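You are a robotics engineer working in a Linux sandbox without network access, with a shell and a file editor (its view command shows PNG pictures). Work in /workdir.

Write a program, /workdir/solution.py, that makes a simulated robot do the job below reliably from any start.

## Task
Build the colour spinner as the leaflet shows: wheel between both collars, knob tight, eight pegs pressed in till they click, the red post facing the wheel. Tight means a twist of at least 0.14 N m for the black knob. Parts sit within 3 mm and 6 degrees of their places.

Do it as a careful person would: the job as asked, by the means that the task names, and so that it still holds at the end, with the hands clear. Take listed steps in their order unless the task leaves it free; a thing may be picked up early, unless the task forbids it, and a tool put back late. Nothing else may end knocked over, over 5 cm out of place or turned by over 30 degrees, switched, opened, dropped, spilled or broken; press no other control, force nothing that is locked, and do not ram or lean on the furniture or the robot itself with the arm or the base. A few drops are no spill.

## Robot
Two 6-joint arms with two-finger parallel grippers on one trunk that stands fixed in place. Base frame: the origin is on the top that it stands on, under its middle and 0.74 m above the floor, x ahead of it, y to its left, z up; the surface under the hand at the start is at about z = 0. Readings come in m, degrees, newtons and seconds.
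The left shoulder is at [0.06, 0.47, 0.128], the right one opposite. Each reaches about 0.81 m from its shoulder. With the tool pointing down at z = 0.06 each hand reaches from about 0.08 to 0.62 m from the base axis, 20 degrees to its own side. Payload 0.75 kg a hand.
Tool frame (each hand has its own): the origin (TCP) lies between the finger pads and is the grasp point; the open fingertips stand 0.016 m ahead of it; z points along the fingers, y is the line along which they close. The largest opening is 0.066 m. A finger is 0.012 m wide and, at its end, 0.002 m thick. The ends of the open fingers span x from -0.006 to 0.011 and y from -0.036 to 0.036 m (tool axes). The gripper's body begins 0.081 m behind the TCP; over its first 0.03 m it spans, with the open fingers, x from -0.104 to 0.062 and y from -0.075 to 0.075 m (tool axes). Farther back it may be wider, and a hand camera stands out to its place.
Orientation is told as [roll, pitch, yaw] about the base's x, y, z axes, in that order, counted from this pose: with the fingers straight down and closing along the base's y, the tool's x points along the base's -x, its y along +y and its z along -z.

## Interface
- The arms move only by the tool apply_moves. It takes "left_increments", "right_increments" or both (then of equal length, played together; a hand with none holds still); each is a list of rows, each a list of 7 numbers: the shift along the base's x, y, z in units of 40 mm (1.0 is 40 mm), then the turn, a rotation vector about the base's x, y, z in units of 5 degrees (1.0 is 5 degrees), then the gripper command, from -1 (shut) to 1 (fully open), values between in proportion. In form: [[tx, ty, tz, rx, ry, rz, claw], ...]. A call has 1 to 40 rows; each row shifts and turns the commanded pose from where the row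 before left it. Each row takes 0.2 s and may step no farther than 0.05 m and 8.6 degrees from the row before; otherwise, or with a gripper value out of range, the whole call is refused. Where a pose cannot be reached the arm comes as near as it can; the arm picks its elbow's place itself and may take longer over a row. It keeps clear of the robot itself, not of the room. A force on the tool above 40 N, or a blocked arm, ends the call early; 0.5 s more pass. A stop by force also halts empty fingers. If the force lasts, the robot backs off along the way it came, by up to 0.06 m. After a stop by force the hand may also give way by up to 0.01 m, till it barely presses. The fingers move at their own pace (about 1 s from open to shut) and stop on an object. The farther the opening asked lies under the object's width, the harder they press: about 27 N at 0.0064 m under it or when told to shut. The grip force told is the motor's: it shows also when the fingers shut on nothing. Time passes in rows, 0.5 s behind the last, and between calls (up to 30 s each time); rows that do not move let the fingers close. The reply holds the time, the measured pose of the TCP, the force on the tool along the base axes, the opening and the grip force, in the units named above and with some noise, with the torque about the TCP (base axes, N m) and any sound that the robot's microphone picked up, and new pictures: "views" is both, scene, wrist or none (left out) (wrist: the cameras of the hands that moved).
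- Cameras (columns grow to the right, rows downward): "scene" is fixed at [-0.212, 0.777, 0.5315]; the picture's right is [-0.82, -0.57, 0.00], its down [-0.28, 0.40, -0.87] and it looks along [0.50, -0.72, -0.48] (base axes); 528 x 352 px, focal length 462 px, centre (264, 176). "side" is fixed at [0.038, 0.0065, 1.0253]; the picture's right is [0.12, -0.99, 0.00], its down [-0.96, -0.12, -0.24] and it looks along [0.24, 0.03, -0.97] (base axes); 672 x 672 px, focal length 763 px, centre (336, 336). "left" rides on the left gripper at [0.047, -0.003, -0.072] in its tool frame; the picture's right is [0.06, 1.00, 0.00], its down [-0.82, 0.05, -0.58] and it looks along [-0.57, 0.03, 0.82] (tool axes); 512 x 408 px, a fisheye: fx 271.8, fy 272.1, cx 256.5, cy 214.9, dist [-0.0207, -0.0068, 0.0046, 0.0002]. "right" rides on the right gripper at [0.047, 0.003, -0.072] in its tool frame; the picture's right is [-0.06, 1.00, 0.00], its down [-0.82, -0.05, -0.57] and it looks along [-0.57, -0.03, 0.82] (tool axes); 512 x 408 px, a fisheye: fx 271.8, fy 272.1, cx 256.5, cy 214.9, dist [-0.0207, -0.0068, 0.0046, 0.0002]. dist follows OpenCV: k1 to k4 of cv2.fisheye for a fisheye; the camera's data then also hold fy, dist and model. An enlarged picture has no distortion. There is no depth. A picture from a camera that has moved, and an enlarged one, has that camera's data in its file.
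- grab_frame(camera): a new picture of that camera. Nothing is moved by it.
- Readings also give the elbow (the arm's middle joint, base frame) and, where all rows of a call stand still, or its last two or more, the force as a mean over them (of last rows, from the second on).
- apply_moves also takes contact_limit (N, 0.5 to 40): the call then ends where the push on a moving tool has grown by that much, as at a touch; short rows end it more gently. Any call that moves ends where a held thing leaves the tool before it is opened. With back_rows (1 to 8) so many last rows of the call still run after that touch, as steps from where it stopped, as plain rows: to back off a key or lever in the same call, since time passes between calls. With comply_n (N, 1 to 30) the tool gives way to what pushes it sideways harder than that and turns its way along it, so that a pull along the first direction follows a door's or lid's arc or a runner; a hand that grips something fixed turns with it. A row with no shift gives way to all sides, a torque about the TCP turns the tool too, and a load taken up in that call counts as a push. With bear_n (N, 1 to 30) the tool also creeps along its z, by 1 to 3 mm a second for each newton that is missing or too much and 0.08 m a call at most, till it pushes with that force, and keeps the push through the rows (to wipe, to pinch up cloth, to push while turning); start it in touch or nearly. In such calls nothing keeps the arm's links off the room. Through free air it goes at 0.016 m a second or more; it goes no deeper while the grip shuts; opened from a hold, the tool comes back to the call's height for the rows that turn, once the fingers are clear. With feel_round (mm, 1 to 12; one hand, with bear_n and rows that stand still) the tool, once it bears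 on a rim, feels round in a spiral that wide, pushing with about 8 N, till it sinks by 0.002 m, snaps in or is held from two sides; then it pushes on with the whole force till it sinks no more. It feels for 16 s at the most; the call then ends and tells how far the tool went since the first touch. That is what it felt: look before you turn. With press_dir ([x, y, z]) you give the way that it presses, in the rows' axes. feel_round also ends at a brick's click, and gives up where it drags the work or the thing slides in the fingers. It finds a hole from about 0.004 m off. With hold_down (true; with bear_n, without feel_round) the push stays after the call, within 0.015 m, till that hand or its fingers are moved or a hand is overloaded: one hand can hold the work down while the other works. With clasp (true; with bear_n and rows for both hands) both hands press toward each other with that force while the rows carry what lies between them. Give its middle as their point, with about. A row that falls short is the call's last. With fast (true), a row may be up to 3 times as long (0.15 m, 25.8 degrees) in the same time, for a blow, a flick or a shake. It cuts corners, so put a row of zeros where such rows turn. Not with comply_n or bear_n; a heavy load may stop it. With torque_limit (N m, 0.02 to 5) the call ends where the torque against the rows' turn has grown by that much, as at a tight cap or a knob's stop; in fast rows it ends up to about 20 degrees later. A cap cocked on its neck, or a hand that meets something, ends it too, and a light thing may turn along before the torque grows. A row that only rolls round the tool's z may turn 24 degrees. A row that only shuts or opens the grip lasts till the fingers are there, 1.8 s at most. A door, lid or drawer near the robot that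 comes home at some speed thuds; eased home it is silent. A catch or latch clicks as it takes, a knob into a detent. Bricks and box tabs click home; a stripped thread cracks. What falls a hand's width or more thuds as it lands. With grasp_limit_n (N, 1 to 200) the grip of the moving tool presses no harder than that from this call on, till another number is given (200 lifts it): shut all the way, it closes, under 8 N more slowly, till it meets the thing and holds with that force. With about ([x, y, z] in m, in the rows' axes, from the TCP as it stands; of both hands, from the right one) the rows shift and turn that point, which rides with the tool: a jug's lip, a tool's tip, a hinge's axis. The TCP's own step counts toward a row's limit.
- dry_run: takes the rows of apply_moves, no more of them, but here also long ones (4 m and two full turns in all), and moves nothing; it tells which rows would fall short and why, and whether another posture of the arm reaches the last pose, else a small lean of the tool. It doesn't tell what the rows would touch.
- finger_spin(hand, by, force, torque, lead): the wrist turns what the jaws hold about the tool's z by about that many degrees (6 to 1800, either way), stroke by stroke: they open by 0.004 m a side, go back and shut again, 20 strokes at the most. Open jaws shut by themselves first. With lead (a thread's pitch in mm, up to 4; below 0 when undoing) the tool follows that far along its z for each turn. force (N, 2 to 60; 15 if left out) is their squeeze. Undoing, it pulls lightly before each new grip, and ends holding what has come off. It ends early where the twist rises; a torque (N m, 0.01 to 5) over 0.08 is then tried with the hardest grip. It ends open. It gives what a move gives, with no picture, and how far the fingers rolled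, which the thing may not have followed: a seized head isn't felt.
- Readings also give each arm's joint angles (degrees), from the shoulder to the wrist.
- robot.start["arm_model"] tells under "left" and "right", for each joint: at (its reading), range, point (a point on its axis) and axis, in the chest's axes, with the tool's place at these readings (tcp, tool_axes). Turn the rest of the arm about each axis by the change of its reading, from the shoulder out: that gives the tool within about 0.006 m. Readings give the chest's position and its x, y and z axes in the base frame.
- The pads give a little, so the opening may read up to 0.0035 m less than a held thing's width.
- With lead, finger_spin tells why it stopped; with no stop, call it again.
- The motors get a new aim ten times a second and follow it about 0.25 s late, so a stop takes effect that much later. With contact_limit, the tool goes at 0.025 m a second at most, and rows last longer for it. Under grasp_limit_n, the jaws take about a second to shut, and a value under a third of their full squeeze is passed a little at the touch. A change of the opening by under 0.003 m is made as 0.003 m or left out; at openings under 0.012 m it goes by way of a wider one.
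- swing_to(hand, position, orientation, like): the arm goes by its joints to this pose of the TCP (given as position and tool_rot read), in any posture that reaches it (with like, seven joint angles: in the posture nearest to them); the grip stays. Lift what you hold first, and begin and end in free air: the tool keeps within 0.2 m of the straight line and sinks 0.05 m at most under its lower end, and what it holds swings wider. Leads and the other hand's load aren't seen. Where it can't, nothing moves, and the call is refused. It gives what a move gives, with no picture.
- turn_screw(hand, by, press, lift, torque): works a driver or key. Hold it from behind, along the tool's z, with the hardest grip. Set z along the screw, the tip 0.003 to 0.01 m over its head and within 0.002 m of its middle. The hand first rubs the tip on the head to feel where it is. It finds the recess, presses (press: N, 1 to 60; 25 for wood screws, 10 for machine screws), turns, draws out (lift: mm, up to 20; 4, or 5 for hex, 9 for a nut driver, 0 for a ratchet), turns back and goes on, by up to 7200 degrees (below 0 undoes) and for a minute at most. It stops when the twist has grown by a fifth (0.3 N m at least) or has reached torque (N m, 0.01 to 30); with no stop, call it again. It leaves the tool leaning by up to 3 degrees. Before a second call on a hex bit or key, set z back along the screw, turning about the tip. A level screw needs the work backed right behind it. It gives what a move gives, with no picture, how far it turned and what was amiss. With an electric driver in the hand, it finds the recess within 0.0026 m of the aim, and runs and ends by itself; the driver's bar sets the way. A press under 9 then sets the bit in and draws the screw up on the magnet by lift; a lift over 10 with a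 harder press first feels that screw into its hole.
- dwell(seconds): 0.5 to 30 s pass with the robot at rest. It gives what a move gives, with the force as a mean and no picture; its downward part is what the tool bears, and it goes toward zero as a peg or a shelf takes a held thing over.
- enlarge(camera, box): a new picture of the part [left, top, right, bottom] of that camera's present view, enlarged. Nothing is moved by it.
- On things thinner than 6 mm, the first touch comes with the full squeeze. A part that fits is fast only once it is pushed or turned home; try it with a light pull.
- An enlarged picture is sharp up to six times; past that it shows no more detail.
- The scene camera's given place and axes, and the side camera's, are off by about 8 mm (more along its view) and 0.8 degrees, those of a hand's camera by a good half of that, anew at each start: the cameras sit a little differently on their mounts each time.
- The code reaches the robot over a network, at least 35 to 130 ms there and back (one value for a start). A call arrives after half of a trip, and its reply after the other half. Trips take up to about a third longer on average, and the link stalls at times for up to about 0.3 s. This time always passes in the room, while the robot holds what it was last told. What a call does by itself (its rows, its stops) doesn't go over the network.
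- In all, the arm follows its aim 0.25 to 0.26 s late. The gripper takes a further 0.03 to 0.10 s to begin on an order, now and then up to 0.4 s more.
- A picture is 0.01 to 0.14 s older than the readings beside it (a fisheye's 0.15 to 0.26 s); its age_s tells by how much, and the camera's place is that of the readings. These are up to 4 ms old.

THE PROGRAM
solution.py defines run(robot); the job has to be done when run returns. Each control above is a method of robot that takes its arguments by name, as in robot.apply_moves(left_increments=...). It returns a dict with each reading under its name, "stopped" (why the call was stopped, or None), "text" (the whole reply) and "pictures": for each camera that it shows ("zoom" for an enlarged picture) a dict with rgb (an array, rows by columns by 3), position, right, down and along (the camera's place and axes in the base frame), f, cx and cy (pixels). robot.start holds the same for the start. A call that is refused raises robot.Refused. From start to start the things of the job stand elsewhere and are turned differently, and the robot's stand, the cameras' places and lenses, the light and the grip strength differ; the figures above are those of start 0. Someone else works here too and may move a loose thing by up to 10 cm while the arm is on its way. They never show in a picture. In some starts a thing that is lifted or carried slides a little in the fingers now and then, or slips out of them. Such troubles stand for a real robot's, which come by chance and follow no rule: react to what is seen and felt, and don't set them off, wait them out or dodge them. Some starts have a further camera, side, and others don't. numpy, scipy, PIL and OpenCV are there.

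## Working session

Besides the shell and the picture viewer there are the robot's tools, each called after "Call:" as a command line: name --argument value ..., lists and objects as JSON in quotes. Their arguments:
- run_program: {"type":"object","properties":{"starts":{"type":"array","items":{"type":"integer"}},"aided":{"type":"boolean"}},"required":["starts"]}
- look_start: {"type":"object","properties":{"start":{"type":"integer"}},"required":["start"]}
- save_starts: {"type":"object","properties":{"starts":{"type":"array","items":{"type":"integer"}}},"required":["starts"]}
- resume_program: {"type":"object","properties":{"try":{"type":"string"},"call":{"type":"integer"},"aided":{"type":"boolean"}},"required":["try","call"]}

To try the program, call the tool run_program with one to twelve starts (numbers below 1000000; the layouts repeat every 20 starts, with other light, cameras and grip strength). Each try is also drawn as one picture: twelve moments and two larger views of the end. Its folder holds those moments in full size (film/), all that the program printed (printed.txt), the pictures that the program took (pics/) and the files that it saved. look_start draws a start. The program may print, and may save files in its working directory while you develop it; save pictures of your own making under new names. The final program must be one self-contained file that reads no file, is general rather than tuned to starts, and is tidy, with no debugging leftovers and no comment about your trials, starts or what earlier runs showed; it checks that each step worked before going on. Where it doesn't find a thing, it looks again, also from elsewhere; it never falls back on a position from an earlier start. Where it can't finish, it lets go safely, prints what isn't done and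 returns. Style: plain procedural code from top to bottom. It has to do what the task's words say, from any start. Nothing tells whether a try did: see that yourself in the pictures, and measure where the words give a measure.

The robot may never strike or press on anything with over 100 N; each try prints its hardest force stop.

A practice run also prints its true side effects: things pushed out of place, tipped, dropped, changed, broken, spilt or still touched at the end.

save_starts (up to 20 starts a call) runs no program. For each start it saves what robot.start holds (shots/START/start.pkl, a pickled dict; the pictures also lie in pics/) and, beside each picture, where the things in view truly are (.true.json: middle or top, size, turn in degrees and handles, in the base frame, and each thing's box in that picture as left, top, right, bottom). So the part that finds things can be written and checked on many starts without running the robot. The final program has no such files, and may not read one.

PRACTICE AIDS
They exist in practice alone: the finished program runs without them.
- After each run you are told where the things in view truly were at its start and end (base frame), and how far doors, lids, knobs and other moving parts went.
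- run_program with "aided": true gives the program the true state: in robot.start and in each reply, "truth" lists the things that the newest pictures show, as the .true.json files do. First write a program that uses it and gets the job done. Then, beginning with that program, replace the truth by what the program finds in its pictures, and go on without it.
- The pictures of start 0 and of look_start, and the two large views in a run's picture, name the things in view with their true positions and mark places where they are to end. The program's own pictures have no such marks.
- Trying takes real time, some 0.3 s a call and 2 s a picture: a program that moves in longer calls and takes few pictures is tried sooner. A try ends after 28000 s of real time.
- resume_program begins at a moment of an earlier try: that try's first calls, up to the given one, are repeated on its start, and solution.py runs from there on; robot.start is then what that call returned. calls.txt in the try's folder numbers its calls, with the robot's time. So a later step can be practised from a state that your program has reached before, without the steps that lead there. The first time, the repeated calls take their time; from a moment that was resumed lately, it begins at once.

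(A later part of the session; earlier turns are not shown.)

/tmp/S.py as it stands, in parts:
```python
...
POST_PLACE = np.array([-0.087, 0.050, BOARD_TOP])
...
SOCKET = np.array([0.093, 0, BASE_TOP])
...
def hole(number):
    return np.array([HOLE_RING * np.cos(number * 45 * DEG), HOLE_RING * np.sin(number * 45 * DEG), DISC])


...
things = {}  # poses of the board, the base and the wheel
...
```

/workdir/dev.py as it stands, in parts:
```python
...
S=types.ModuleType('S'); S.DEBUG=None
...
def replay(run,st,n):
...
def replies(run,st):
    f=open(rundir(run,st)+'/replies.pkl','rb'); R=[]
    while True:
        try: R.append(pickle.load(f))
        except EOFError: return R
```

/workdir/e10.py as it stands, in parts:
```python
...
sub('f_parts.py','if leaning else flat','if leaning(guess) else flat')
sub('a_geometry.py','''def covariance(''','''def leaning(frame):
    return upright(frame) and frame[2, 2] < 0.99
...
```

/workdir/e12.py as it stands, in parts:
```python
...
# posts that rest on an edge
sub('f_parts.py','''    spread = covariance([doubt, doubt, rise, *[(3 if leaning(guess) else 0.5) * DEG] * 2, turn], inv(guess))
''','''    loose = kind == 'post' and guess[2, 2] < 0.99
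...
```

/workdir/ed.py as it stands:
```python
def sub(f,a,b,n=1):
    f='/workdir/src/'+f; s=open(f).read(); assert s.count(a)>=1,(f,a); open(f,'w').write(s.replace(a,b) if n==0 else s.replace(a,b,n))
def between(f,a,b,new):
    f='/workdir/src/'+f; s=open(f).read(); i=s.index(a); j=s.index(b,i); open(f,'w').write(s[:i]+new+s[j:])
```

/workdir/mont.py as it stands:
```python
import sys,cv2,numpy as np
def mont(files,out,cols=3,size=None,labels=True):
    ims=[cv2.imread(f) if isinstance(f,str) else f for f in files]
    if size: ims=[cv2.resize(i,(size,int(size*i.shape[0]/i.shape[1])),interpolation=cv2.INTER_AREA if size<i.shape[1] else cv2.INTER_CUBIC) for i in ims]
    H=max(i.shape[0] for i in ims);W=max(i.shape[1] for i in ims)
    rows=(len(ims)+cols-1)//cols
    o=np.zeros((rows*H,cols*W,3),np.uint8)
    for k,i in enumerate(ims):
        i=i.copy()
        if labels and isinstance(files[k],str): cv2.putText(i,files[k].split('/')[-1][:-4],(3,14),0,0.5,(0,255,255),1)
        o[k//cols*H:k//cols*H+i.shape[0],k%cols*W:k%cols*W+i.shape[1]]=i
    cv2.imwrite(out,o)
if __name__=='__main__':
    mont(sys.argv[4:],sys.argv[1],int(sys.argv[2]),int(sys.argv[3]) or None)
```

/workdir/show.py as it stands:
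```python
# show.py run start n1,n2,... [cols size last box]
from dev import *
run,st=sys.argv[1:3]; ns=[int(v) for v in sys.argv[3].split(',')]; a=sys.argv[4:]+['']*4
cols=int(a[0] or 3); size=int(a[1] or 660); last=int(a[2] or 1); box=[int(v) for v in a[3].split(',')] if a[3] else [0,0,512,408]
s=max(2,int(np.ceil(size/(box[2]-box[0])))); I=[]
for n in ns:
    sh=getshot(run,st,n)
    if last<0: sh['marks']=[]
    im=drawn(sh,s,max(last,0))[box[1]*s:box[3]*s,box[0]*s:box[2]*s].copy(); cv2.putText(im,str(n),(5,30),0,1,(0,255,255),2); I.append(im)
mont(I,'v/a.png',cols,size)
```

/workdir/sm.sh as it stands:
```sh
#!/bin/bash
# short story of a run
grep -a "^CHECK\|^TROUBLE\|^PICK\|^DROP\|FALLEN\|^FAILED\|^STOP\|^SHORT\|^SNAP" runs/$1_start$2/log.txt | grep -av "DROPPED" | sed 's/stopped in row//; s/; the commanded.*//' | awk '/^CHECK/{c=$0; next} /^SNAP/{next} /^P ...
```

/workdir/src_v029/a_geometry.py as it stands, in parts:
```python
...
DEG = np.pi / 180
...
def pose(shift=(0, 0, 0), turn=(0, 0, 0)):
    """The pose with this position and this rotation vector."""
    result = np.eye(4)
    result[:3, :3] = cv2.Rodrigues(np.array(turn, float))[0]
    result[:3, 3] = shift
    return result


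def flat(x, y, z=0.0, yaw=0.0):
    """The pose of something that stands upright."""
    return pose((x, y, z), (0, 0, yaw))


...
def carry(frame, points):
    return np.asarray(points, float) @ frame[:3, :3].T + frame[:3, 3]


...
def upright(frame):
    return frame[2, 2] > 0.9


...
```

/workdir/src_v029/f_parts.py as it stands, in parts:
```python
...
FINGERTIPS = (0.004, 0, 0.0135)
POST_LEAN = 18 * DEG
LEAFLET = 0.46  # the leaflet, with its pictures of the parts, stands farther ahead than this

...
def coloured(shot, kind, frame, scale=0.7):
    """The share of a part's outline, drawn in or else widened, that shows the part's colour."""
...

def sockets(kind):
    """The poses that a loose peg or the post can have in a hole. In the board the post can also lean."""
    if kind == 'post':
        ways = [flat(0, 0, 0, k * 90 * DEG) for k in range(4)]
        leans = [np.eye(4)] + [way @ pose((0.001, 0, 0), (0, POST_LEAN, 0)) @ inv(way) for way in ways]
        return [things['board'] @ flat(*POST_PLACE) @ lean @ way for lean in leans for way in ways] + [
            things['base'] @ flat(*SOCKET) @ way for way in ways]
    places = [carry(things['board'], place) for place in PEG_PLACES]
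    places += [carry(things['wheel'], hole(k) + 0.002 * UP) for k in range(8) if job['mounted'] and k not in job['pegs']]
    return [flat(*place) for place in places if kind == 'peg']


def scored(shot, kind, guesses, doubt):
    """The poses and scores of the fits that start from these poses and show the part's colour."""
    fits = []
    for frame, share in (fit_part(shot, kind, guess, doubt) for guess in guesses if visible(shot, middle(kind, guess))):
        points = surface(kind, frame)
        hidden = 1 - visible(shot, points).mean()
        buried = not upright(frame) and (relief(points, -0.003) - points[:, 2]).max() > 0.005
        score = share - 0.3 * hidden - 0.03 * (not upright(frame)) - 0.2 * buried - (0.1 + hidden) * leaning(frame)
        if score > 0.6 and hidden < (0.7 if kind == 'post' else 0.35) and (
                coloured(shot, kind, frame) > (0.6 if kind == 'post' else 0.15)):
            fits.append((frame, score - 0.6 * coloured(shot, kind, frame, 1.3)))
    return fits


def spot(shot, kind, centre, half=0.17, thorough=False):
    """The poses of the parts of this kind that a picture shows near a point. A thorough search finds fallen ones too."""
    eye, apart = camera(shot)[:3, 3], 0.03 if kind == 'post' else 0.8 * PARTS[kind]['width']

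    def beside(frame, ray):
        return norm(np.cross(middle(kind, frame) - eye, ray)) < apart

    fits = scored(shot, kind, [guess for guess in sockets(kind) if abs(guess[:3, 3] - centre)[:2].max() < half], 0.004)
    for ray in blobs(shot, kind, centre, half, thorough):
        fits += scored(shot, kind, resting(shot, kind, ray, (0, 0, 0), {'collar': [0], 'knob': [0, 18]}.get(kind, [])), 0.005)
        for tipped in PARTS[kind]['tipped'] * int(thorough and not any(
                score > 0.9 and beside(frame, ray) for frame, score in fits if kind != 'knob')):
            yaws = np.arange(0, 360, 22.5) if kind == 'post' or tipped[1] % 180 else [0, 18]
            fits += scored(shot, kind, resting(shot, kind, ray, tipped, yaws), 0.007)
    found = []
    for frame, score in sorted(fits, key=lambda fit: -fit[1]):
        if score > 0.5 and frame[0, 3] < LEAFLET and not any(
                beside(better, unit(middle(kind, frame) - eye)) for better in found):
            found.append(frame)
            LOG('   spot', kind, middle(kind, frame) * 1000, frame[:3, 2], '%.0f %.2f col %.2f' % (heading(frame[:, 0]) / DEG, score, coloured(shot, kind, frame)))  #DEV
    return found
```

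```bash
cd /workdir; for s in 160 162 170 171; do echo "=== $s"; ./sm.sh 030 $s | head -20; done; grep -a -B12 -A12 "^STOP" runs/030_start171/log.txt | grep -av "^STOP.*torque" | tail -30 | cut -c1-260
```

```text
=== 160
CHECK 4 call 67
PICK knob right lean 20 spin 30 yaw 24 merit 0.91 relay [0. 0. 1.]
TROUBLE the knob is not where it was
PICK knob right lean 25 spin 0 yaw 1 merit 0.82 relay [0. 0. 1.]
PICK knob left lean 0.0 spin 270 yaw -99 merit 0.93  [0. 0. 1.]
STOP  16 (left hand): the torque grew by the amount asked
=== 162
CHECK 3 call 47
PICK collar right lean 35 spin 150 yaw -210 merit 0.74  [0. 0. 1.]
STOP  9 (right hand): the held thing left the tool
TROUBLE the right arm was stopped
PICK collar right lean 35 spin 120 yaw -240 merit 0.74  [0. 0. 1.]
CHECK 4 call 73
PICK knob right lean 20 spin 0 yaw 5 merit 0.86 relay [0. 0. 1.]
PICK knob left lean 0.0 spin 285 yaw -84 merit 0.95  [0. 0. 1.]
STOP  12 (left hand): the torque grew by the amount asked
=== 170
CHECK 4 call 62
PICK knob right lean 0.0 spin 15 yaw 33 merit 0.59  [0. 0. 1.]
STOP  17 (right hand): the torque grew by the amount asked
CHECK 9 call 241
PICK peg right lean 10 spin 60 yaw 60 merit 0.99  [0. 0. 1.]
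TROUBLE the peg is not seen in the fingers
PICK peg right lean 10 spin 60 yaw 60 merit 0.99  [0. 0. 1.]
=== 171
CHECK 3 call 50
PICK collar right lean 30 spin 15 yaw 15 merit 0.81  [0. 0. 1.]
STOP  8 (right hand): the held thing left the tool
TROUBLE the right arm was stopped
PICK collar right lean 25 spin 45 yaw 45 merit -0.10  [0. 0. 1.]
CHECK 4 call 77
PICK knob right lean 20 spin 0 yaw 8 merit 0.87 relay [0. 0. 1.]
PICK knob left lean 0.0 spin 255 yaw -101 merit 0.94  [0. 0. 1.]
STOP  11 (left hand): the torque grew by the amount asked
CHECK 12 call 334
PICK peg right lean 20 spin 60 yaw 60 merit 0.99  [0. 0. 1.]
CHECK 13 call 355
TROUBLE no loose post is to be found within reach
TROUBLE no loose post is to be found within reach
TROUBLE no loose post is to be found within reach
TROUBLE no loose post is to be found within reach
TROUBLE no loose post is to be found within reach
TROUBLE no loose post is to be found within reach
   seated collar [0.1 0.2 0.8] 0.31 0.00
  move r 163.5 [286.1 -11.4 186.6] miss [0.4 0.  0.1] [ 0.  -0.   0.1 -0.1 -0.1  0.1] dq [-4.1  1.5 -4.  -3.6 15.7 40.2] F [-1.7 -3.  -0.6] M [2. 2. 6.] lead [-0.3  0.7 -0.6 -0.   0.3  0.2] w 0.066 0.2 
SHOT 35 right
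   spot collar [308.2 -65.   22.2] [0. 0. 1.] -0 0.94 col 1.00
   spot peg [ 280.  -156.2   22.2] [0. 0. 1.] -0 1.00 col 1.00
--
  move l 437.4 [303.1 133.3 103.6] miss [-0.7  0.4 -2.5] [ 0.2 -0.3  0.9 -0.5 -1.1 -0.2] dq [ -0.6   0.3  -0.7   1.3   0.8 279.1] F [-0.3  0.3 14.6] M [4. 5. 4.] lead [ 0.5  0.8  1.3 -0.1  0.9  1.6] w 0.0302 32.9 
  move l 438.3 [303.1 133.3 103.7] miss [-0.7  0.4 -2.4] [ 0.1 -0.3  0.9 -0.3 -1.1  0.1] dq [-0.2  0.3 -0.9  0.5  1.1 -0.3] F [ 0.   2.3 -0.1] M [-37.  18.  -7.] lead [-0.  -0.3 -0.3  0.1  1.2  0.7] w 0.0302 33.0 
  move l 439.7 [303.  133.3 103.9] miss [-0.1  0.   0.2] [-0. -0. -0.  0.  0. -0.] dq [0. 0. 0. 0. 0. 0.] F [-0.9  2.  -0.5] M [-3. -2. -5.] lead [-0.  -0.3 -0.3  0.1  1.1  0.7] w 0.0442 0.0 
  move l 450.5 [303.4 133.  105.9] miss [-0.4  0.1 -0.1] [ 0.5 -0.3  0.6 -1.1 -0.7  0.9] dq [   0.1    0.4   -1.    -0.1    1.2 -279.2] F [ 1.9 -4.2  0. ] M [-1.  2. -2.] lead [ 0.2 -1.5  1.   0.8  0.4 -0.1] w 0.0442 0.1 
  move l 452.1 [303.9 133.6 106.1] miss [0.5 0.6 0.1] [-0.  -0.   0.   0.3  0.  -0.3] dq [0. 0. 0. 0. 0. 0.] F [ 1.5 -3.4 -0.4] M [ 1. -7. -6.] lead [ 0.2 -1.4  1.   0.5  0.4  0.2] w 0.0302 33.3 
  move l 453.2 [303.8 133.5 105.9] miss [-0.   0.6 -0.1] [ 0.4 -0.4  0.6 -0.9 -0.8  0.7] dq [-0.4  0.4 -0.6  0.8  0.6 -0.7] F [ 1.3 -1.3 14.9] M [ 2. -1. -2.] lead [-0.4  0.9  1.5  0.9  0.9  0. ] w 0.0302 33.2 
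  move l 463.8 [303.7 133.3 104.7] miss [-0.1  0.4 -1.4] [ 0.2 -0.4  0.9 -0.4 -1.2 -0.1] dq [ -0.6   0.4  -0.5   1.3   0.7 279.2] F [ 0.4 -0.5 14.4] M [7. 3. 7.] lead [ 0.4  0.9  1.3 -0.2  0.9  1.5] w 0.0302 33.3 
  move l 464.7 [303.7 133.4 104.8] miss [-0.1  0.5 -1.3] [ 0.2 -0.4  0.9 -0.4 -1.2  0.4] dq [-0.2  0.4 -0.9  0.4  1.2 -0.3] F [ 0.1  2.3 -0.5] M [-1.  1. -3.] lead [-0.1 -0.2 -0.3  0.2  1.2  0.4] w 0.0302 33.2 
  move l 466.1 [303.8 133.2 105. ] miss [ 0.1 -0.2  0.2] [-0.   0.  -0.1  0.   0.1 -0. ] dq [0. 0. 0. 0. 0. 0.] F [-0.8  1.6 -0.1] M [ 4. -2. -3.] lead [-0.1 -0.2 -0.2  0.2  1.2  0.4] w 0.0442 0.0 
  move l 476.9 [303.4 133.9 105.6] miss [-0.4  1.  -0.4] [ 0.5 -0.5  0.8 -1.1 -0.8  1.2] dq [  -0.1    0.5   -0.9    0.     1.2 -279.6] F [ 1.8 -4.3 -0.8] M [-1.  2. -4.] lead [ 0.1 -1.4  0.8  0.8  0.5 -0.5] w 0.0442 0.0 
  move l 478.4 [303.9 134.3 105.7] miss [0.5 0.4 0.1] [-0.  -0.1  0.2  0.2 -0.2 -0.3] dq [0. 0. 0. 0. 0. 0.] F [ 1.5 -3.  -1. ] M [ 4.  0. -9.] lead [ 0.1 -1.2  0.7  0.6  0.7 -0.2] w 0.0302 32.9 
  move l 479.6 [303.9 134.2 105.6] miss [ 0.1  1.3 -0.4] [ 0.5 -0.5  0.8 -0.9 -0.8  0.8] dq [-0.5  0.6 -0.9  0.8  1.  -0.8] F [ 1.  -1.  13.6] M [-14. -10.  -4.] lead [-0.4  1.   1.4  0.9  0.9 -0. ] w 0.0302 32.9 
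  move l 486.3 [306.1 135.3 105.3] miss [ 2.3  2.4 -0.8] [ 0.6 -0.5  0.9 -0.4 -1.1 -0.4] dq [-0.4  0.1 -0.2  0.6  0.3 11.3] F [ 5.4 -8.3  4. ] M [-7. -7. 64.] lead [-0.6  1.3  1.5  0.6  1.1  1.8] w 0.0302 33.4 
  move l 487.1 [306.  135.4 105.3] miss [-0.1  0.1 -0. ] [-0. -0.  0. -0. -0. -0.] dq [0. 0. 0. 0. 0. 0.] F [ 5.  -7.8  3.9] M [-9. -5. 58.] lead [-0.6  1.4  1.5  0.6  1.1  1.8] w 0.0302 33.0 
  STROKE 8 [0.64, 0.58] [306.  135.4 105.3]
   TRUTH spindle base [0.289, 0.14, 0.046] 159.0 0
   TRUTH black knob [0.303, 0.135, 0.095] 18.0 0
  move l 488.1 [304.7 137.  105.5] miss [ 0.9  4.1 -0.6] [ 0.6 -0.6  0.9 -0.4 -0.5  0.4] dq [-0.6  0.5 -0.9  0.4  1.1 -0.8] F [ -0.2   0.  -13.1] M [-48. -27.  -1.] lead [-0.5 -0.  -0.4  0.2  0.6  0.4] w 0.0302 33.1 
  move l 489.7 [305.1 136.4 109. ] miss [ 0.4 -0.6  3.5] [ 0.  -0.  -0.7 -0.1  0.8  0. ] dq [0. 0. 0. 0. 0. 0.] F [-0.6  0.3 -2.1] M [ 1. -1. -2.] lead [-0.6 -0.   0.3  0.2 -0.2  0.4] w 0.0492 0.1 
  move l 491.6 [303.  138.6 169.9] miss [-2.2  2.2 10.9] [ 0.  -1.9  0.5 -0.2 -0.  -0.1] dq [ 0.  -2.3 -6.5  0.   8.9 -0.1] F [-0.2  0.4 -1.9] M [-2. -6.  1.] lead [ 0.1  0.1  0.1 -0.1  0.1  0.9] w 0.0492 0.1 
  move l 494.2 [297.2 138.5 187.8] miss [-0.6  5.8  1.8] [ 0.6 -1.   1.  -0.4  0.1  1.1] dq [-1.4  0.9 -3.9  0.7  3.1 12.7] F [-1.8  2.7 -1. ] M [-6.  5.  4.] lead [-0.5  0.3 -0.4  0.2  0.   0.2] w 0.066 0.1 
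SHOT 60 left
see wheel 1.00 288 [-3.9 -0.2  0. ] [-0.1  0.1  3.1] at [301.4 135.5  36. ] -51.3 err [-0.4  0.2 -0.1  0.9 -0.   2.3]
sectors [ 1.  -0.2 -0.2 -0.2  0.1 -0.1 -0.2 -0.2]
```

```bash
cd /workdir && awk '/^CHECK 3 /{p=1} /^CHECK 4 /{p=0} p' runs/030_start171/log.txt | grep -av "spot peg" | cut -c1-190 | sed 's/miss \[.*F \[/F [/; s/ M \[.* w / w /' | head -90; grep -a "spot post" runs/030_start171/log.txt | awk 'NR<=12 || NR%8==0' | head -30
```

```text
CHECK 3 call 50
  move l 133.3 [362.3 377.8 194.8] F [ 3.1 -0.9 -0.1] M [-5.  1.  3.] lead [ 1.  -0.9  0.5 -0.3
  move r 137.1 [250.9  44.8 188.8] F [-1.2 -4.3 -2.2] M [ 1. -1. -4.] lead [ 0.1  0.9 -0.7  0. 
SHOT 29 right
see wheel 0.96 247 [ 0.5 -0.4 -0.3] [ 0.  -0.  -0.4] at [304.5 132.5  35.7] -51.3 err [ 0.1  0.  -0.2 -0.2  0.3  3.1]
sectors [ 1.  -0.3 -0.2 -0.3  0.3 -0.1 -0.1 -0.3]
   seated collar [0.  0.2 0.8] 0.28 0.00
  move r 141.2 [ 292.6 -133.8  236.3] F [2.6 2.9 0.8] M [ 3. -7.  4.] lead [-0.3 -0.4  0.1  0.2
SHOT 30 right
see board 0.94 249 [-0.   0.6 -0.1] [0. 0. 0.] at [ 290.  -133.4    0.3] -90.0 err [ 0.1  0.  -0.2 -0.2  0.3  3.1]
   spot collar [ 340.4 -103.4   22.3] [0. 0. 1.] 0 0.90 col 1.00
   spot knob [ 340.  -215.6   32.2] [0. 0. 1.] 17 0.81 col 0.96
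   spot post [339.7 -46.5  52.4] [-0. -0.  1.] 0 0.77 col 0.97
PICK collar right lean 30 spin 15 yaw 15 merit 0.81  [0. 0. 1.]
  move r 145.7 [ 336.4 -103.9   52.3] F [0.  1.2 1.2] M [-3.  2.  3.] lead [-0.3  0.6  0.5 -0.3
SHOT 31 right
see board 0.83 60 [ 0.1 -0.4  0. ] [-0.  -0.1 -0.1] at [ 289.6 -133.4    0.3] -90.1 err [ 0.1  0.  -0.2 -0.2  0.3  3.1]
   refit collar [ 339.8 -103.6   14.7] [0. 0. 1.] 0.93
  move r 147.9 [ 337.  -103.4   37.5] F [0.1 0.7 2.7] M [-4.  1.  4.] lead [-0.2  0.6  0.7 -0.7 -0.2  0.
SHOT 32 right
see board 0.91 51 [-0.   0.   0.1] [-0.  -0.1  0. ] at [ 289.5 -133.3    0.3] -90.0 err [ 0.1  0.  -0.2 -0.2  0.3  3.2]
   refit collar [ 339.4 -103.6   15. ] [0. 0. 1.] 0.81
   pick miss [-1.   0.8  0.2]
  move r 149.9 [ 337.1 -103.8   37.3] F [-0.4 -0.7  3.7] w 0.02
  move r 152.7 [ 337.  -103.9   66.7] F [-0.1  0.1 -2.5] M [ 6. -1. -2.] lead [-0.4 -0.8 -0.5  0.4  0
SHOT 33 right
   held collar 1.00 [ 1.2  0.2 -0.1] [-0.4  1.2  0. ] in tool [ 8.1 -0.1 21.1] world [ 340.5 -103.1   44.4] [1.  0.5]
   putting 0.99
STOP stopped in row 8 (right hand): the held thing left the tool; the commanded pose is now the measured one stopped in row 8 (right hand): the held thing left the tool; the commanded pose i
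TROUBLE the right arm was stopped
  move l 156.5 [360.9 379.3 194.8] F [ 1.3 -0.4  0.7] w 0.066 0.1 
  move r 158.0 [320.6  -4.4 143.7] F [-0.8 -2.  -0.2] w 0.03
  move r 160.8 [252.5  44.7 186.4] F [-2.8 -3.9 -0.9] M [ 3. -6. -3.] lead [ 0.1  0.6 -0.3  0.2
SHOT 34 right
see wheel 0.96 247 [ 0.3  0.2 -0. ] [ 0.  -0.  -0.5] at [304.7 132.5  35.7] -51.4 err [ 0.1  0.  -0.2 -0.2  0.3  3.2]
sectors [ 1.  -0.3 -0.2 -0.3  0.3 -0.1 -0.1 -0.3]
   seated collar [0.1 0.2 0.8] 0.31 0.00
  move r 163.5 [286.1 -11.4 186.6] F [-1.7 -3.  -0.6] M [2. 2. 6.] lead [-0.3  0.7 -0.6 -0.   0.3  0.2] 
SHOT 35 right
   spot collar [308.2 -65.   22.2] [0. 0. 1.] -0 0.94 col 1.00
  move r 169.6 [306.6 -66.5  52. ] F [0.7 0.2 1.6] M [-3.  2.  3.] lead [-0.2  0.5  0.7 -0.6 -0
SHOT 36 right
   spot collar [307.9 -65.2  22.5] [0. 0. 1.] 0 0.86 col 0.67
PICK collar right lean 25 spin 45 yaw 45 merit -0.10  [0. 0. 1.]
  move r 172.1 [306.  -66.9  51.9] F [ 1.2 -0.3  2.3] M [-2.  3.  5.] lead [ 0.1  0.6  0.5 -0.  -0.4 
SHOT 37 right
see board 0.85 81 [ 0.6  0.1 -0.1] [-0.  -0.1 -0. ] at [ 289.6 -133.9    0.3] -90.1 err [ 0.1  0.  -0.2 -0.2  0.3  3.2]
   refit collar [308.  -65.3  14.6] [0. 0. 1.] 0.88
  move r 174.3 [306.4 -67.1  36.6] F [0.4 0.3 0.7] M [-7.  2.  1.] lead [-0.4  0.7  0.2  0.3  0.1 -0.
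SHOT 38 right
see board 0.80 66 [-0.3  0.2  0.2] [-0.   0.   0.1] at [ 289.9 -133.6    0.3] -90.0 err [ 0.1  0.  -0.2 -0.2  0.3  3.2]
   refit collar [308.1 -65.   15. ] [0. 0. 1.] 0.86
   pick miss [ 0.8 -0.3  0.5]
  move r 176.3 [306.4 -66.7  36.4] F [-0.3  0.5  3.6] w 0.02
  move r 179.1 [306.  -65.7  65. ] F [ 0.5  0.  -1.1] M [ 7. -1.  0.] lead [-0.4 -1.  -0.3  0.2 -0.1 
SHOT 39 right
   held collar 1.00 [0.2 0.1 0.1] [-0.1  0.2  0. ] in tool [ 6.7 -0.1 20.4] world [307.8 -63.9  43.6] [0.4 0.3]
   putting 0.36
  move r 183.1 [304.5 130.4 142. ] F [-2.6 -7.2 -2.1] M [ 2. -3. -5.] lead [ 0.2 -0.1  1.   0.2 -0
SHOT 40 right
   held collar 0.96 [ 0.1  0.1 -0.3] [-0.2  0.3 -0. ] in tool [ 6.7 -0.  20.7] world [305.6 133.1 120.4] [0.2 0.4]
see wheel 0.94 161 [-0.5 -0.6  0. ] [-0.  0.  0.] at [304.  132.5  35.7] -51.3 err [ 0.1  0.  -0.2 -0.2  0.3  3.1]
  move r 185.7 [303.4 128.8 117.4] F [2.  7.1 0.9] M [-6.  2. -3.] lead [-0.2 -1.1  0.6  0.  -0.5 -0.
SHOT 41 right
   held collar 0.93 [-0.3 -0.3 -1.7] [-0.   0.2 -0. ] in tool [ 7.9 -0.  22.1] world [304.2 131.1  94. ] [0.5 0.4]
see wheel 0.98 164 [-0.2 -0.2  0.4] [0.  0.1 0.1] at [303.8 132.5  35.8] -51.2 err [ 0.1  0.  -0.2 -0.2  0.3  3.1]
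   hover miss [-1.1 -0.9 -4.2]
  move r 188.1 [304.5 129.4 119.9] F [2.6 7.3 0. ] M [-7.  3. -5.] lead [-0.1 -1.1  0.5  0.  -0.2 -0.
SHOT 42 right
   held collar 1.00 [ 0.1  0.1 -0.2] [-0.2  0.2 -0. ] in tool [ 7.9 -0.1 22.4] world [305.6 132.   96.4] [0.2 0.2]
see wheel 0.97 166 [ 0.3  0.2 -0.1] [-0.   0.  -0.1] at [304.2 132.4  35.8] -51.3 err [ 0.1  0.  -0.2 -0.2  0.3  3.1]
   hover miss [ 0.2 -1.4 -1.7]
  move r 190.6 [302.1 129.4 121.9] F [ 2.1  6.9 -0.4] M [-4.  6. -5.] lead [-0.3 -0.7 -0.3  0.2  0.3 
SHOT 43 right
   held collar 0.98 [0. 0. 0.] [ 0.1 -0.  -0. ] in tool [ 7.8 -0.1 22.4] world [303.3 132.2  98.4] [-0.1 -0.4]
see wheel 0.97 166 [-0.3  0.   0.1] [0.  0.  0.1] at [304.  132.6  35.8] -51.3 err [ 0.1  0.  -0.2 -0.2  0.3  3.1]
   hover miss [-0.5  0.5  0.3]
  move r 192.6 [302.5 129.6 100.8] F [0.1 0.4 0.8] M [-2.  4. -2.] lead [-0.3  1.1 -0.2  0.1  0.1 -0.
  move r 193.8 [302.9 130.1  95.1] F [0.3 0.4 1.5] M [-5.  5. -3.] lead [-0.3  0.9  0.1  0.1  0.  -0.4] 
  move r 195.3 [303.1 129.9  94.2] F [-0.5 -0.5  0.9] w 0.04
  move r 197.3 [302.7 128.8 146.3] F [-3.3 -4.8 -2.6] M [ 3. -2. -4.] lead [-0.3  1.  -1.   0.2
  move r 199.5 [254.   43.2 189.9] F [1.5 4.7 0.3] M [-1.  2.  4.] lead [ 0.4 -0.6  0.6 -0.1 -0
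SHOT 44 right
see wheel 0.96 250 [0.3 0.7 0. ] [-0.  -0.  -0.5] at [304.7 132.7  35.9] -51.3 err [ 0.1  0.  -0.2 -0.2  0.3  3.1]
sectors [ 1.  -0.3 -0.2 -0.3  0.3 -0.1 -0.1 -0.2]
   seated collar [-0.1  0.3  1. ] 0.65 0.67
   spot post [339.5 -47.2  52.1] [-0. -0.  1.] -0 0.77 col 1.00
   spot post [339.7 -46.5  52.4] [-0. -0.  1.] 0 0.77 col 0.97
   spot post [353.  -34.   62.5] [0. 0. 1.] -1 0.55 col 0.71
   spot post [353.4 -34.   62.5] [0. 0. 1.] -2 0.51 col 0.72
   spot post [352.8 -34.3  62.5] [0. 0. 1.] 91 0.53 col 0.62
   spot post [353.  -34.1  62.5] [0. 0. 1.] -1 0.53 col 0.69
   spot post [354.6 -32.2  62.5] [0. 0. 1.] -2 0.55 col 0.85
   spot post [354.8 -32.3  62.5] [0. 0. 1.] -1 0.54 col 0.85
   spot post [354.2 -32.2  62.5] [0. 0. 1.] -2 0.54 col 0.85
   spot post [352.3 -34.9  62.5] [0. 0. 1.] -1 0.58 col 0.71
```

```bash
cd /workdir && grep -a -A1 "^CHECK 13" runs/030_start171/log.txt | cut -c1-100; awk '/^CHECK 13 /{p=1} p' runs/030_start171/log.txt | grep -av "^  move" | cut -c1-150 | head -40; python3 show.py 30 171 33,35,36,38,39,45 3 600 -1
```

```text
CHECK 13 call 355
  move r 921.8 [234.4  54.5 186.1] miss [-2.   0.5 -0.4] [ 0.4 -0.1  0.2 -0.4 -0.1  0.4] dq [ 1.6  0
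CHECK 13 call 355
SHOT 152 right
see base 0.84 104 [-0.2  0.7  0.1] [0.  0.  0.1] at [287.2 141.4  -0. ] 158.9 err [ 0.2  0.  -0.3 -0.2  0.3  3.1]
   seated post [0.1 0.3 0.8] 0.00 0.00
SHOT 153 right
see board 0.98 219 [-0.3 -0.6 -0. ] [0.  0.  0.1] at [ 288.9 -134.     0.5] -90.3 err [ 0.2  0.  -0.3 -0.2  0.3  3.1]
   spot post [353.  -34.   62.5] [0. 0. 1.] -1 0.55 col 0.71
SHOT 154 left
SHOT 155 left
see base 0.73 108 [ 0.4 -0.6 -0. ] [-0. -0. -0.] at [287.1 141.9  -0. ] 158.9 err [-0.5  0.1 -0.   0.9 -0.   2.2]
SHOT 156 right
SHOT 157 right
SHOT 158 left
SHOT 159 left
SHOT 160 right
SHOT 161 right
SHOT 162 left
SHOT 163 left
TROUBLE no loose post is to be found within reach
SHOT 164 right
see base 0.84 102 [-0.1  0.3  0.1] [0.  0.  0.1] at [287.  141.6  -0. ] 158.9 err [ 0.2  0.  -0.3 -0.2  0.3  3.1]
   seated post [0.1 0.2 0.5] 0.00 0.00
SHOT 165 right
see board 0.98 221 [-0.1  0.4 -0.1] [ 0. -0.  0.] at [ 289.3 -133.9    0.5] -90.3 err [ 0.2  0.  -0.3 -0.2  0.3  3.1]
   spot post [353.4 -34.   62.5] [0. 0. 1.] -2 0.51 col 0.72
SHOT 166 left
SHOT 167 left
see base 0.67 100 [ 0.6  0.  -0. ] [ 0.  -0.  -0.1] at [286.5 141.8  -0. ] 158.9 err [-0.5  0.1 -0.   0.9 -0.   2.2]
SHOT 168 right
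   spot post [352.8 -34.3  62.5] [0. 0. 1.] 91 0.53 col 0.62
SHOT 169 left
SHOT 170 right
SHOT 171 left
SHOT 172 left
SHOT 173 right
SHOT 174 right
SHOT 175 left
SHOT 176 left
TROUBLE no loose post is to be found within reach
SHOT 177 right
```

View /workdir/v/a.png

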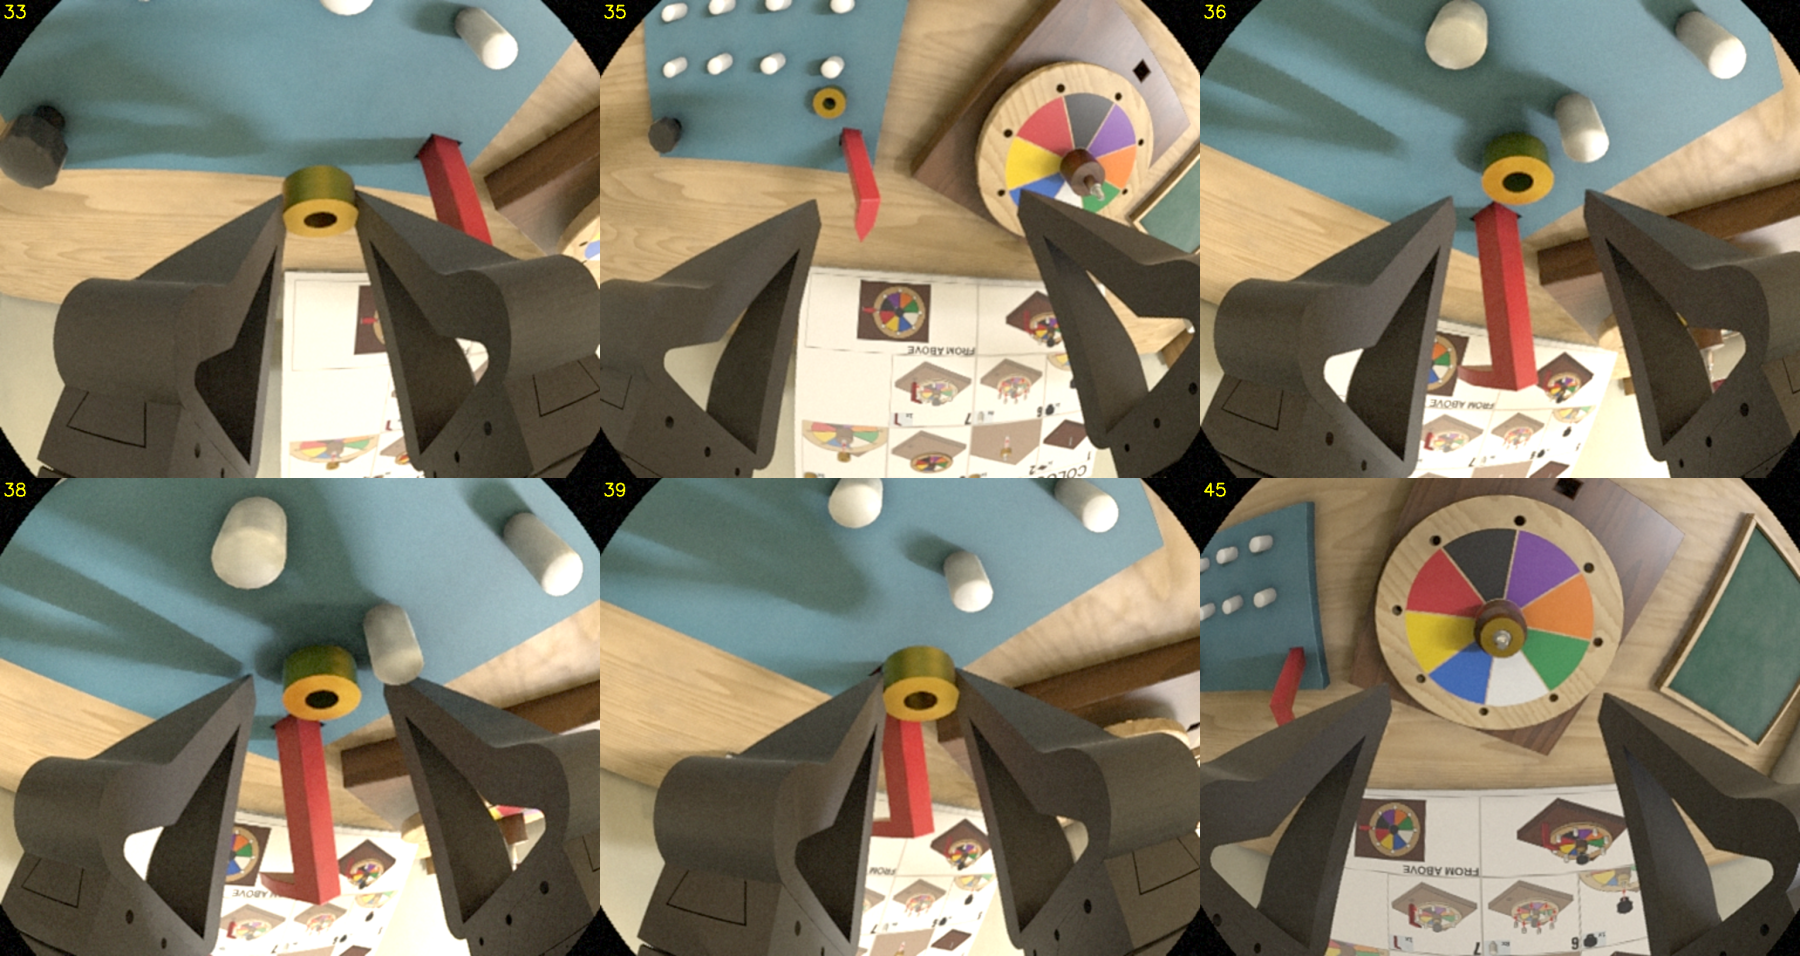

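```bash
cd /workdir && cat > t65.py <<'E'
from dev import *
last=None
for r in replies(30,171):
    for t in r[4].get('truth',[]) or []:
        if 'post' in t['name']:
            s=str({k:v for k,v in t.items() if k not in('box','name')})
            if s!=last: print(r[0],s[:260])
            last=s
E
python3 t65.py | head -20; python3 show.py 30 171 153,165,168,156 2 800 -1 100,0,420,260
```

```text
1 {'centre': [0.358, -0.046, 0.045], 'size': [0.049, 0.014, 0.082], 'yaw': -180.0, 'tilt': 0, 'foot_top_z': [0.004, 0.086]}
58 {'centre': [0.364, -0.036, 0.042], 'size': [0.049, 0.014, 0.082], 'yaw': 178.0, 'tilt': 20, 'foot_top_z': [-0.002, 0.087]}
68 {'centre': [0.364, -0.036, 0.042], 'size': [0.049, 0.014, 0.082], 'yaw': 178.0, 'tilt': 20, 'foot_top_z': [-0.003, 0.087]}
200 {'centre': [0.364, -0.036, 0.042], 'size': [0.049, 0.014, 0.082], 'yaw': 177.0, 'tilt': 20, 'foot_top_z': [-0.003, 0.087]}
218 {'centre': [0.364, -0.036, 0.042], 'size': [0.049, 0.014, 0.082], 'yaw': 178.0, 'tilt': 20, 'foot_top_z': [-0.003, 0.087]}
219 {'centre': [0.364, -0.036, 0.042], 'size': [0.049, 0.014, 0.082], 'yaw': 178.0, 'tilt': 20, 'foot_top_z': [-0.004, 0.087]}
256 {'centre': [0.365, -0.036, 0.042], 'size': [0.049, 0.014, 0.082], 'yaw': 178.0, 'tilt': 21, 'foot_top_z': [-0.004, 0.087]}
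284 {'centre': [0.365, -0.036, 0.041], 'size': [0.049, 0.014, 0.082], 'yaw': 178.0, 'tilt': 21, 'foot_top_z': [-0.004, 0.087]}
303 {'centre': [0.365, -0.036, 0.041], 'size': [0.049, 0.014, 0.082], 'yaw': 178.0, 'tilt': 21, 'foot_top_z': [-0.005, 0.087]}
304 {'centre': [0.366, -0.037, 0.041], 'size': [0.049, 0.014, 0.082], 'yaw': 178.0, 'tilt': 21, 'foot_top_z': [-0.005, 0.087]}
323 {'centre': [0.367, -0.037, 0.041], 'size': [0.049, 0.014, 0.082], 'yaw': 178.0, 'tilt': 22, 'foot_top_z': [-0.005, 0.087]}
324 {'centre': [0.367, -0.037, 0.041], 'size': [0.049, 0.014, 0.082], 'yaw': 178.0, 'tilt': 22, 'foot_top_z': [-0.006, 0.087]}
344 {'centre': [0.367, -0.038, 0.04], 'size': [0.049, 0.014, 0.082], 'yaw': 178.0, 'tilt': 22, 'foot_top_z': [-0.006, 0.087]}
```

View /workdir/v/a.png

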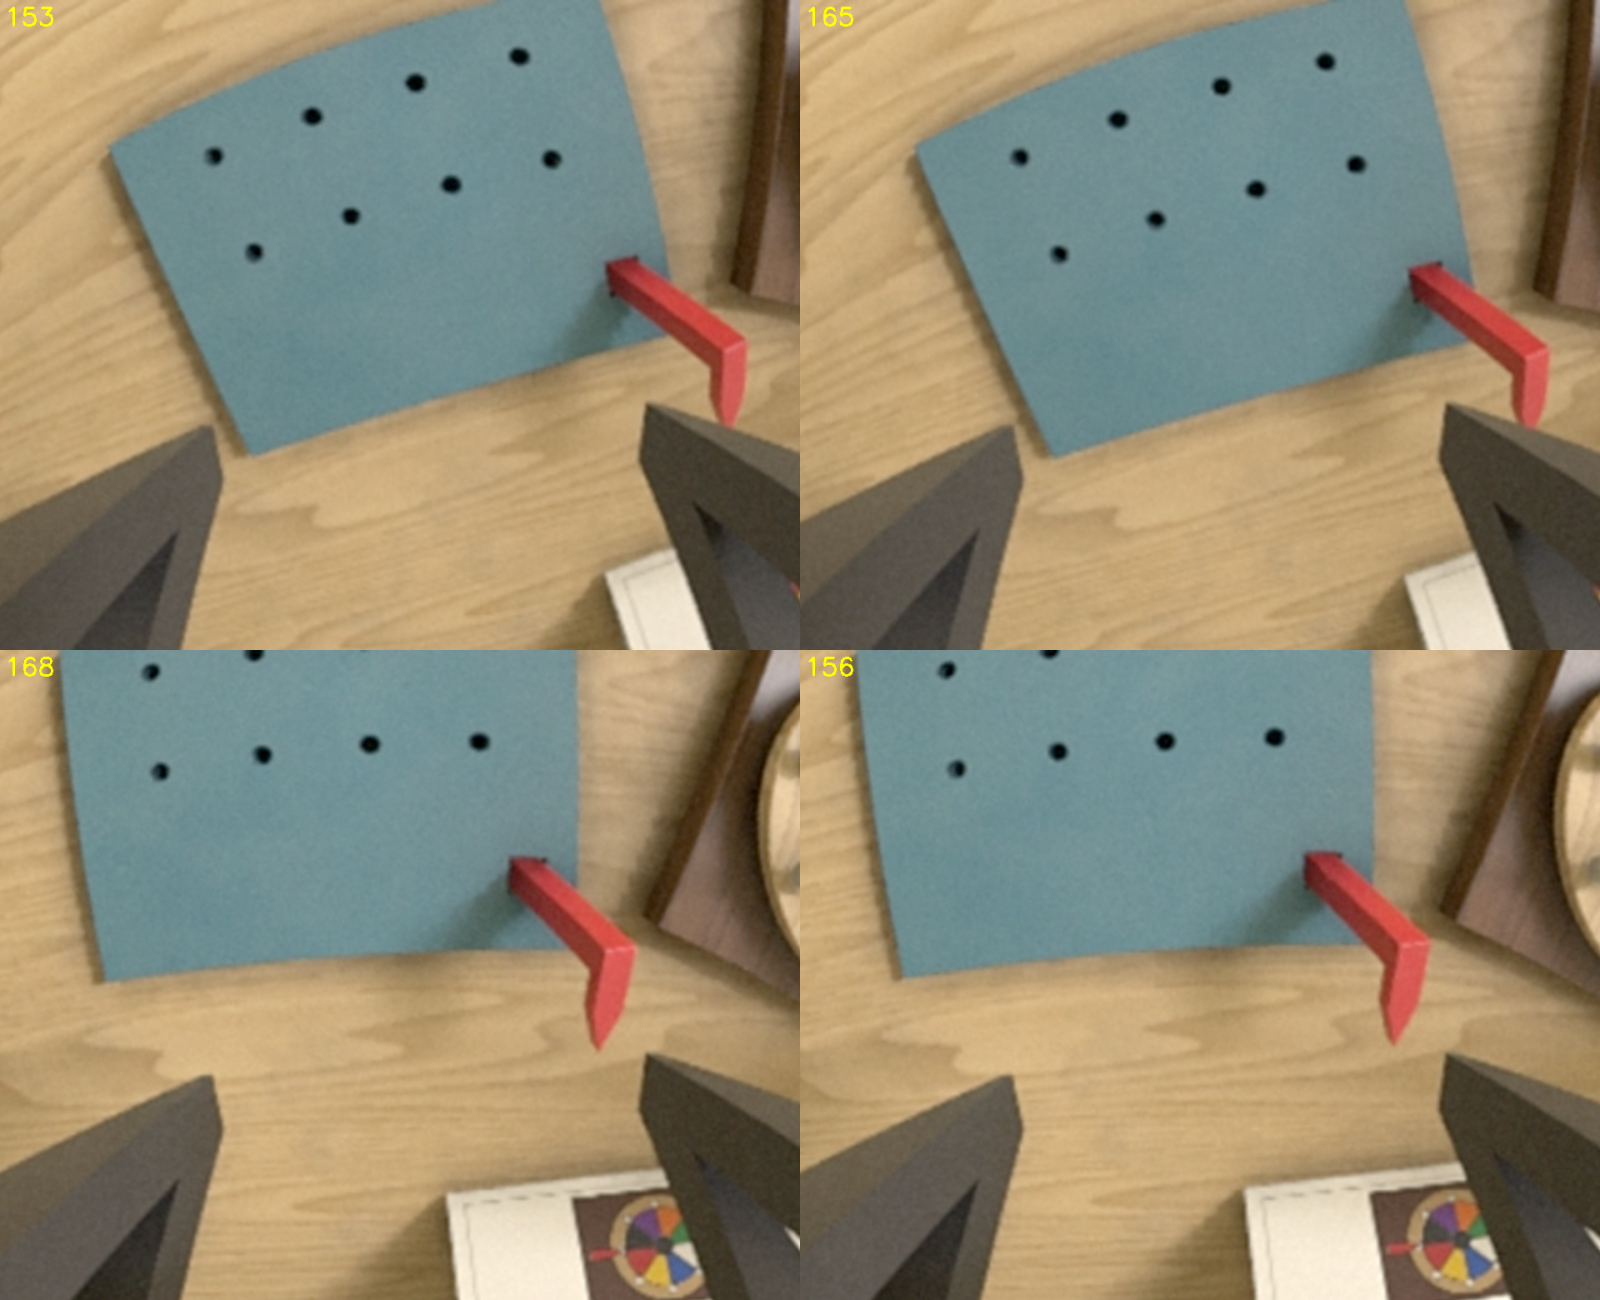

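```bash
cd /workdir && cat > e14.py <<'E'
from ed import *
between('f_parts.py','def sockets(kind):','    places = [carry(things','''def sockets(kind):
    """The poses that a loose peg or the post can have upright in a hole."""
    if kind == 'post':
        return [things[name] @ flat(*place, k * 90 * DEG)
                for name, place in (('board', POST_PLACE), ('base', SOCKET)) for k in range(4)]
''')
sub('f_parts.py','def scored(shot','''def post_leans(shot):
    """The likeliest poses of a post that leans in the board's socket, which is a loose fit."""
    tilts = np.arange(-18, 19, 4.5) * DEG
    guesses = [frame @ pose((0.003 * y, -0.003 * x, 0), (x, y, 0))
               for frame in sockets('post')[:4] for x in tilts for y in tilts if np.hypot(x, y) > 8 * DEG]
    return sorted(guesses, key=lambda guess: -coloured(shot, 'post', guess))[:4]


def scored(shot''')
sub('f_parts.py','''    fits = scored(shot, kind, [guess for guess in sockets(kind) if abs(guess[:3, 3] - centre)[:2].max() < half], 0.004)
''','''    guesses = sockets(kind) + (post_leans(shot) if kind == 'post' else [])
    fits = scored(shot, kind, [guess for guess in guesses if abs(guess[:3, 3] - centre)[:2].max() < half], 0.004)
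''')
sub('f_parts.py','POST_LEAN = 18 * DEG\n','')
sub('a_geometry.py','return frame[2, 2] > 0.9\n','return frame[2, 2] > 0.87\n')
E
python3 e14.py; grep -n -A22 "^def sockets" src/f_parts.py | cut -c1-150; cat > t66.py <<'E'
from fake import *
import time
S.DEBUG=None
for n in (35,36,44,153,156,165,168,169):
    S.LOG=lambda *a:0; sh=replay(30,171,n); out=[]; S.LOG=lambda *a:out.append(a); t=time.time()
    S.spot(sh,'post',carry(S.things['board'],POST_PLACE),0.05); print(n,[o[2:] for o in out],'%.2f'%(time.time()-t))
E
python3 t66.py | cut -c1-200
```

```text
141:def sockets(kind):
142-    """The poses that a loose peg or the post can have upright in a hole."""
143-    if kind == 'post':
144-        return [things[name] @ flat(*place, k * 90 * DEG)
145-                for name, place in (('board', POST_PLACE), ('base', SOCKET)) for k in range(4)]
146-    places = [carry(things['board'], place) for place in PEG_PLACES]
147-    places += [carry(things['wheel'], hole(k) + 0.002 * UP) for k in range(8) if job['mounted'] and k not in job['pegs']]
148-    return [flat(*place) for place in places if kind == 'peg']
149-
150-
151-def post_leans(shot):
152-    """The likeliest poses of a post that leans in the board's socket, which is a loose fit."""
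153-    tilts = np.arange(-18, 19, 4.5) * DEG
154-    guesses = [frame @ pose((0.003 * y, -0.003 * x, 0), (x, y, 0))
155-               for frame in sockets('post')[:4] for x in tilts for y in tilts if np.hypot(x, y) > 8 * DEG]
156-    return sorted(guesses, key=lambda guess: -coloured(shot, 'post', guess))[:4]
157-
158-
159-def scored(shot, kind, guesses, doubt):
160-    """The poses and scores of the fits that start from these poses and show the part's colour."""
161-    fits = []
162-    for frame, share in (fit_part(shot, kind, guess, doubt) for guess in guesses if visible(shot, middle(kind, guess))):
163-        points = surface(kind, frame)
35 [(array([350.05, -33.82,  49.87]), array([0.2 , 0.3 , 0.93]), '-3 0.86 col 0.90')] 0.16
36 [(array([347.62, -34.66,  51.5 ]), array([0.15, 0.27, 0.95]), '-2 0.72 col 0.79')] 0.17
44 [(array([349.93, -34.2 ,  50.27]), array([0.18, 0.28, 0.94]), '-2 0.83 col 0.98')] 0.16
153 [(array([352.24, -34.69,  49.47]), array([0.27, 0.28, 0.92]), '-2 0.70 col 0.91')] 0.16
156 [(array([351.61, -34.95,  49.63]), array([0.26, 0.28, 0.92]), '-2 0.83 col 1.00')] 0.16
165 [(array([352.6 , -34.75,  49.02]), array([0.3 , 0.3 , 0.91]), '-1 0.65 col 0.93')] 0.16
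168 [(array([351.68, -35.15,  50.42]), array([0.22, 0.24, 0.95]), '-2 0.85 col 0.96')] 0.15
169 [] 0.16
```

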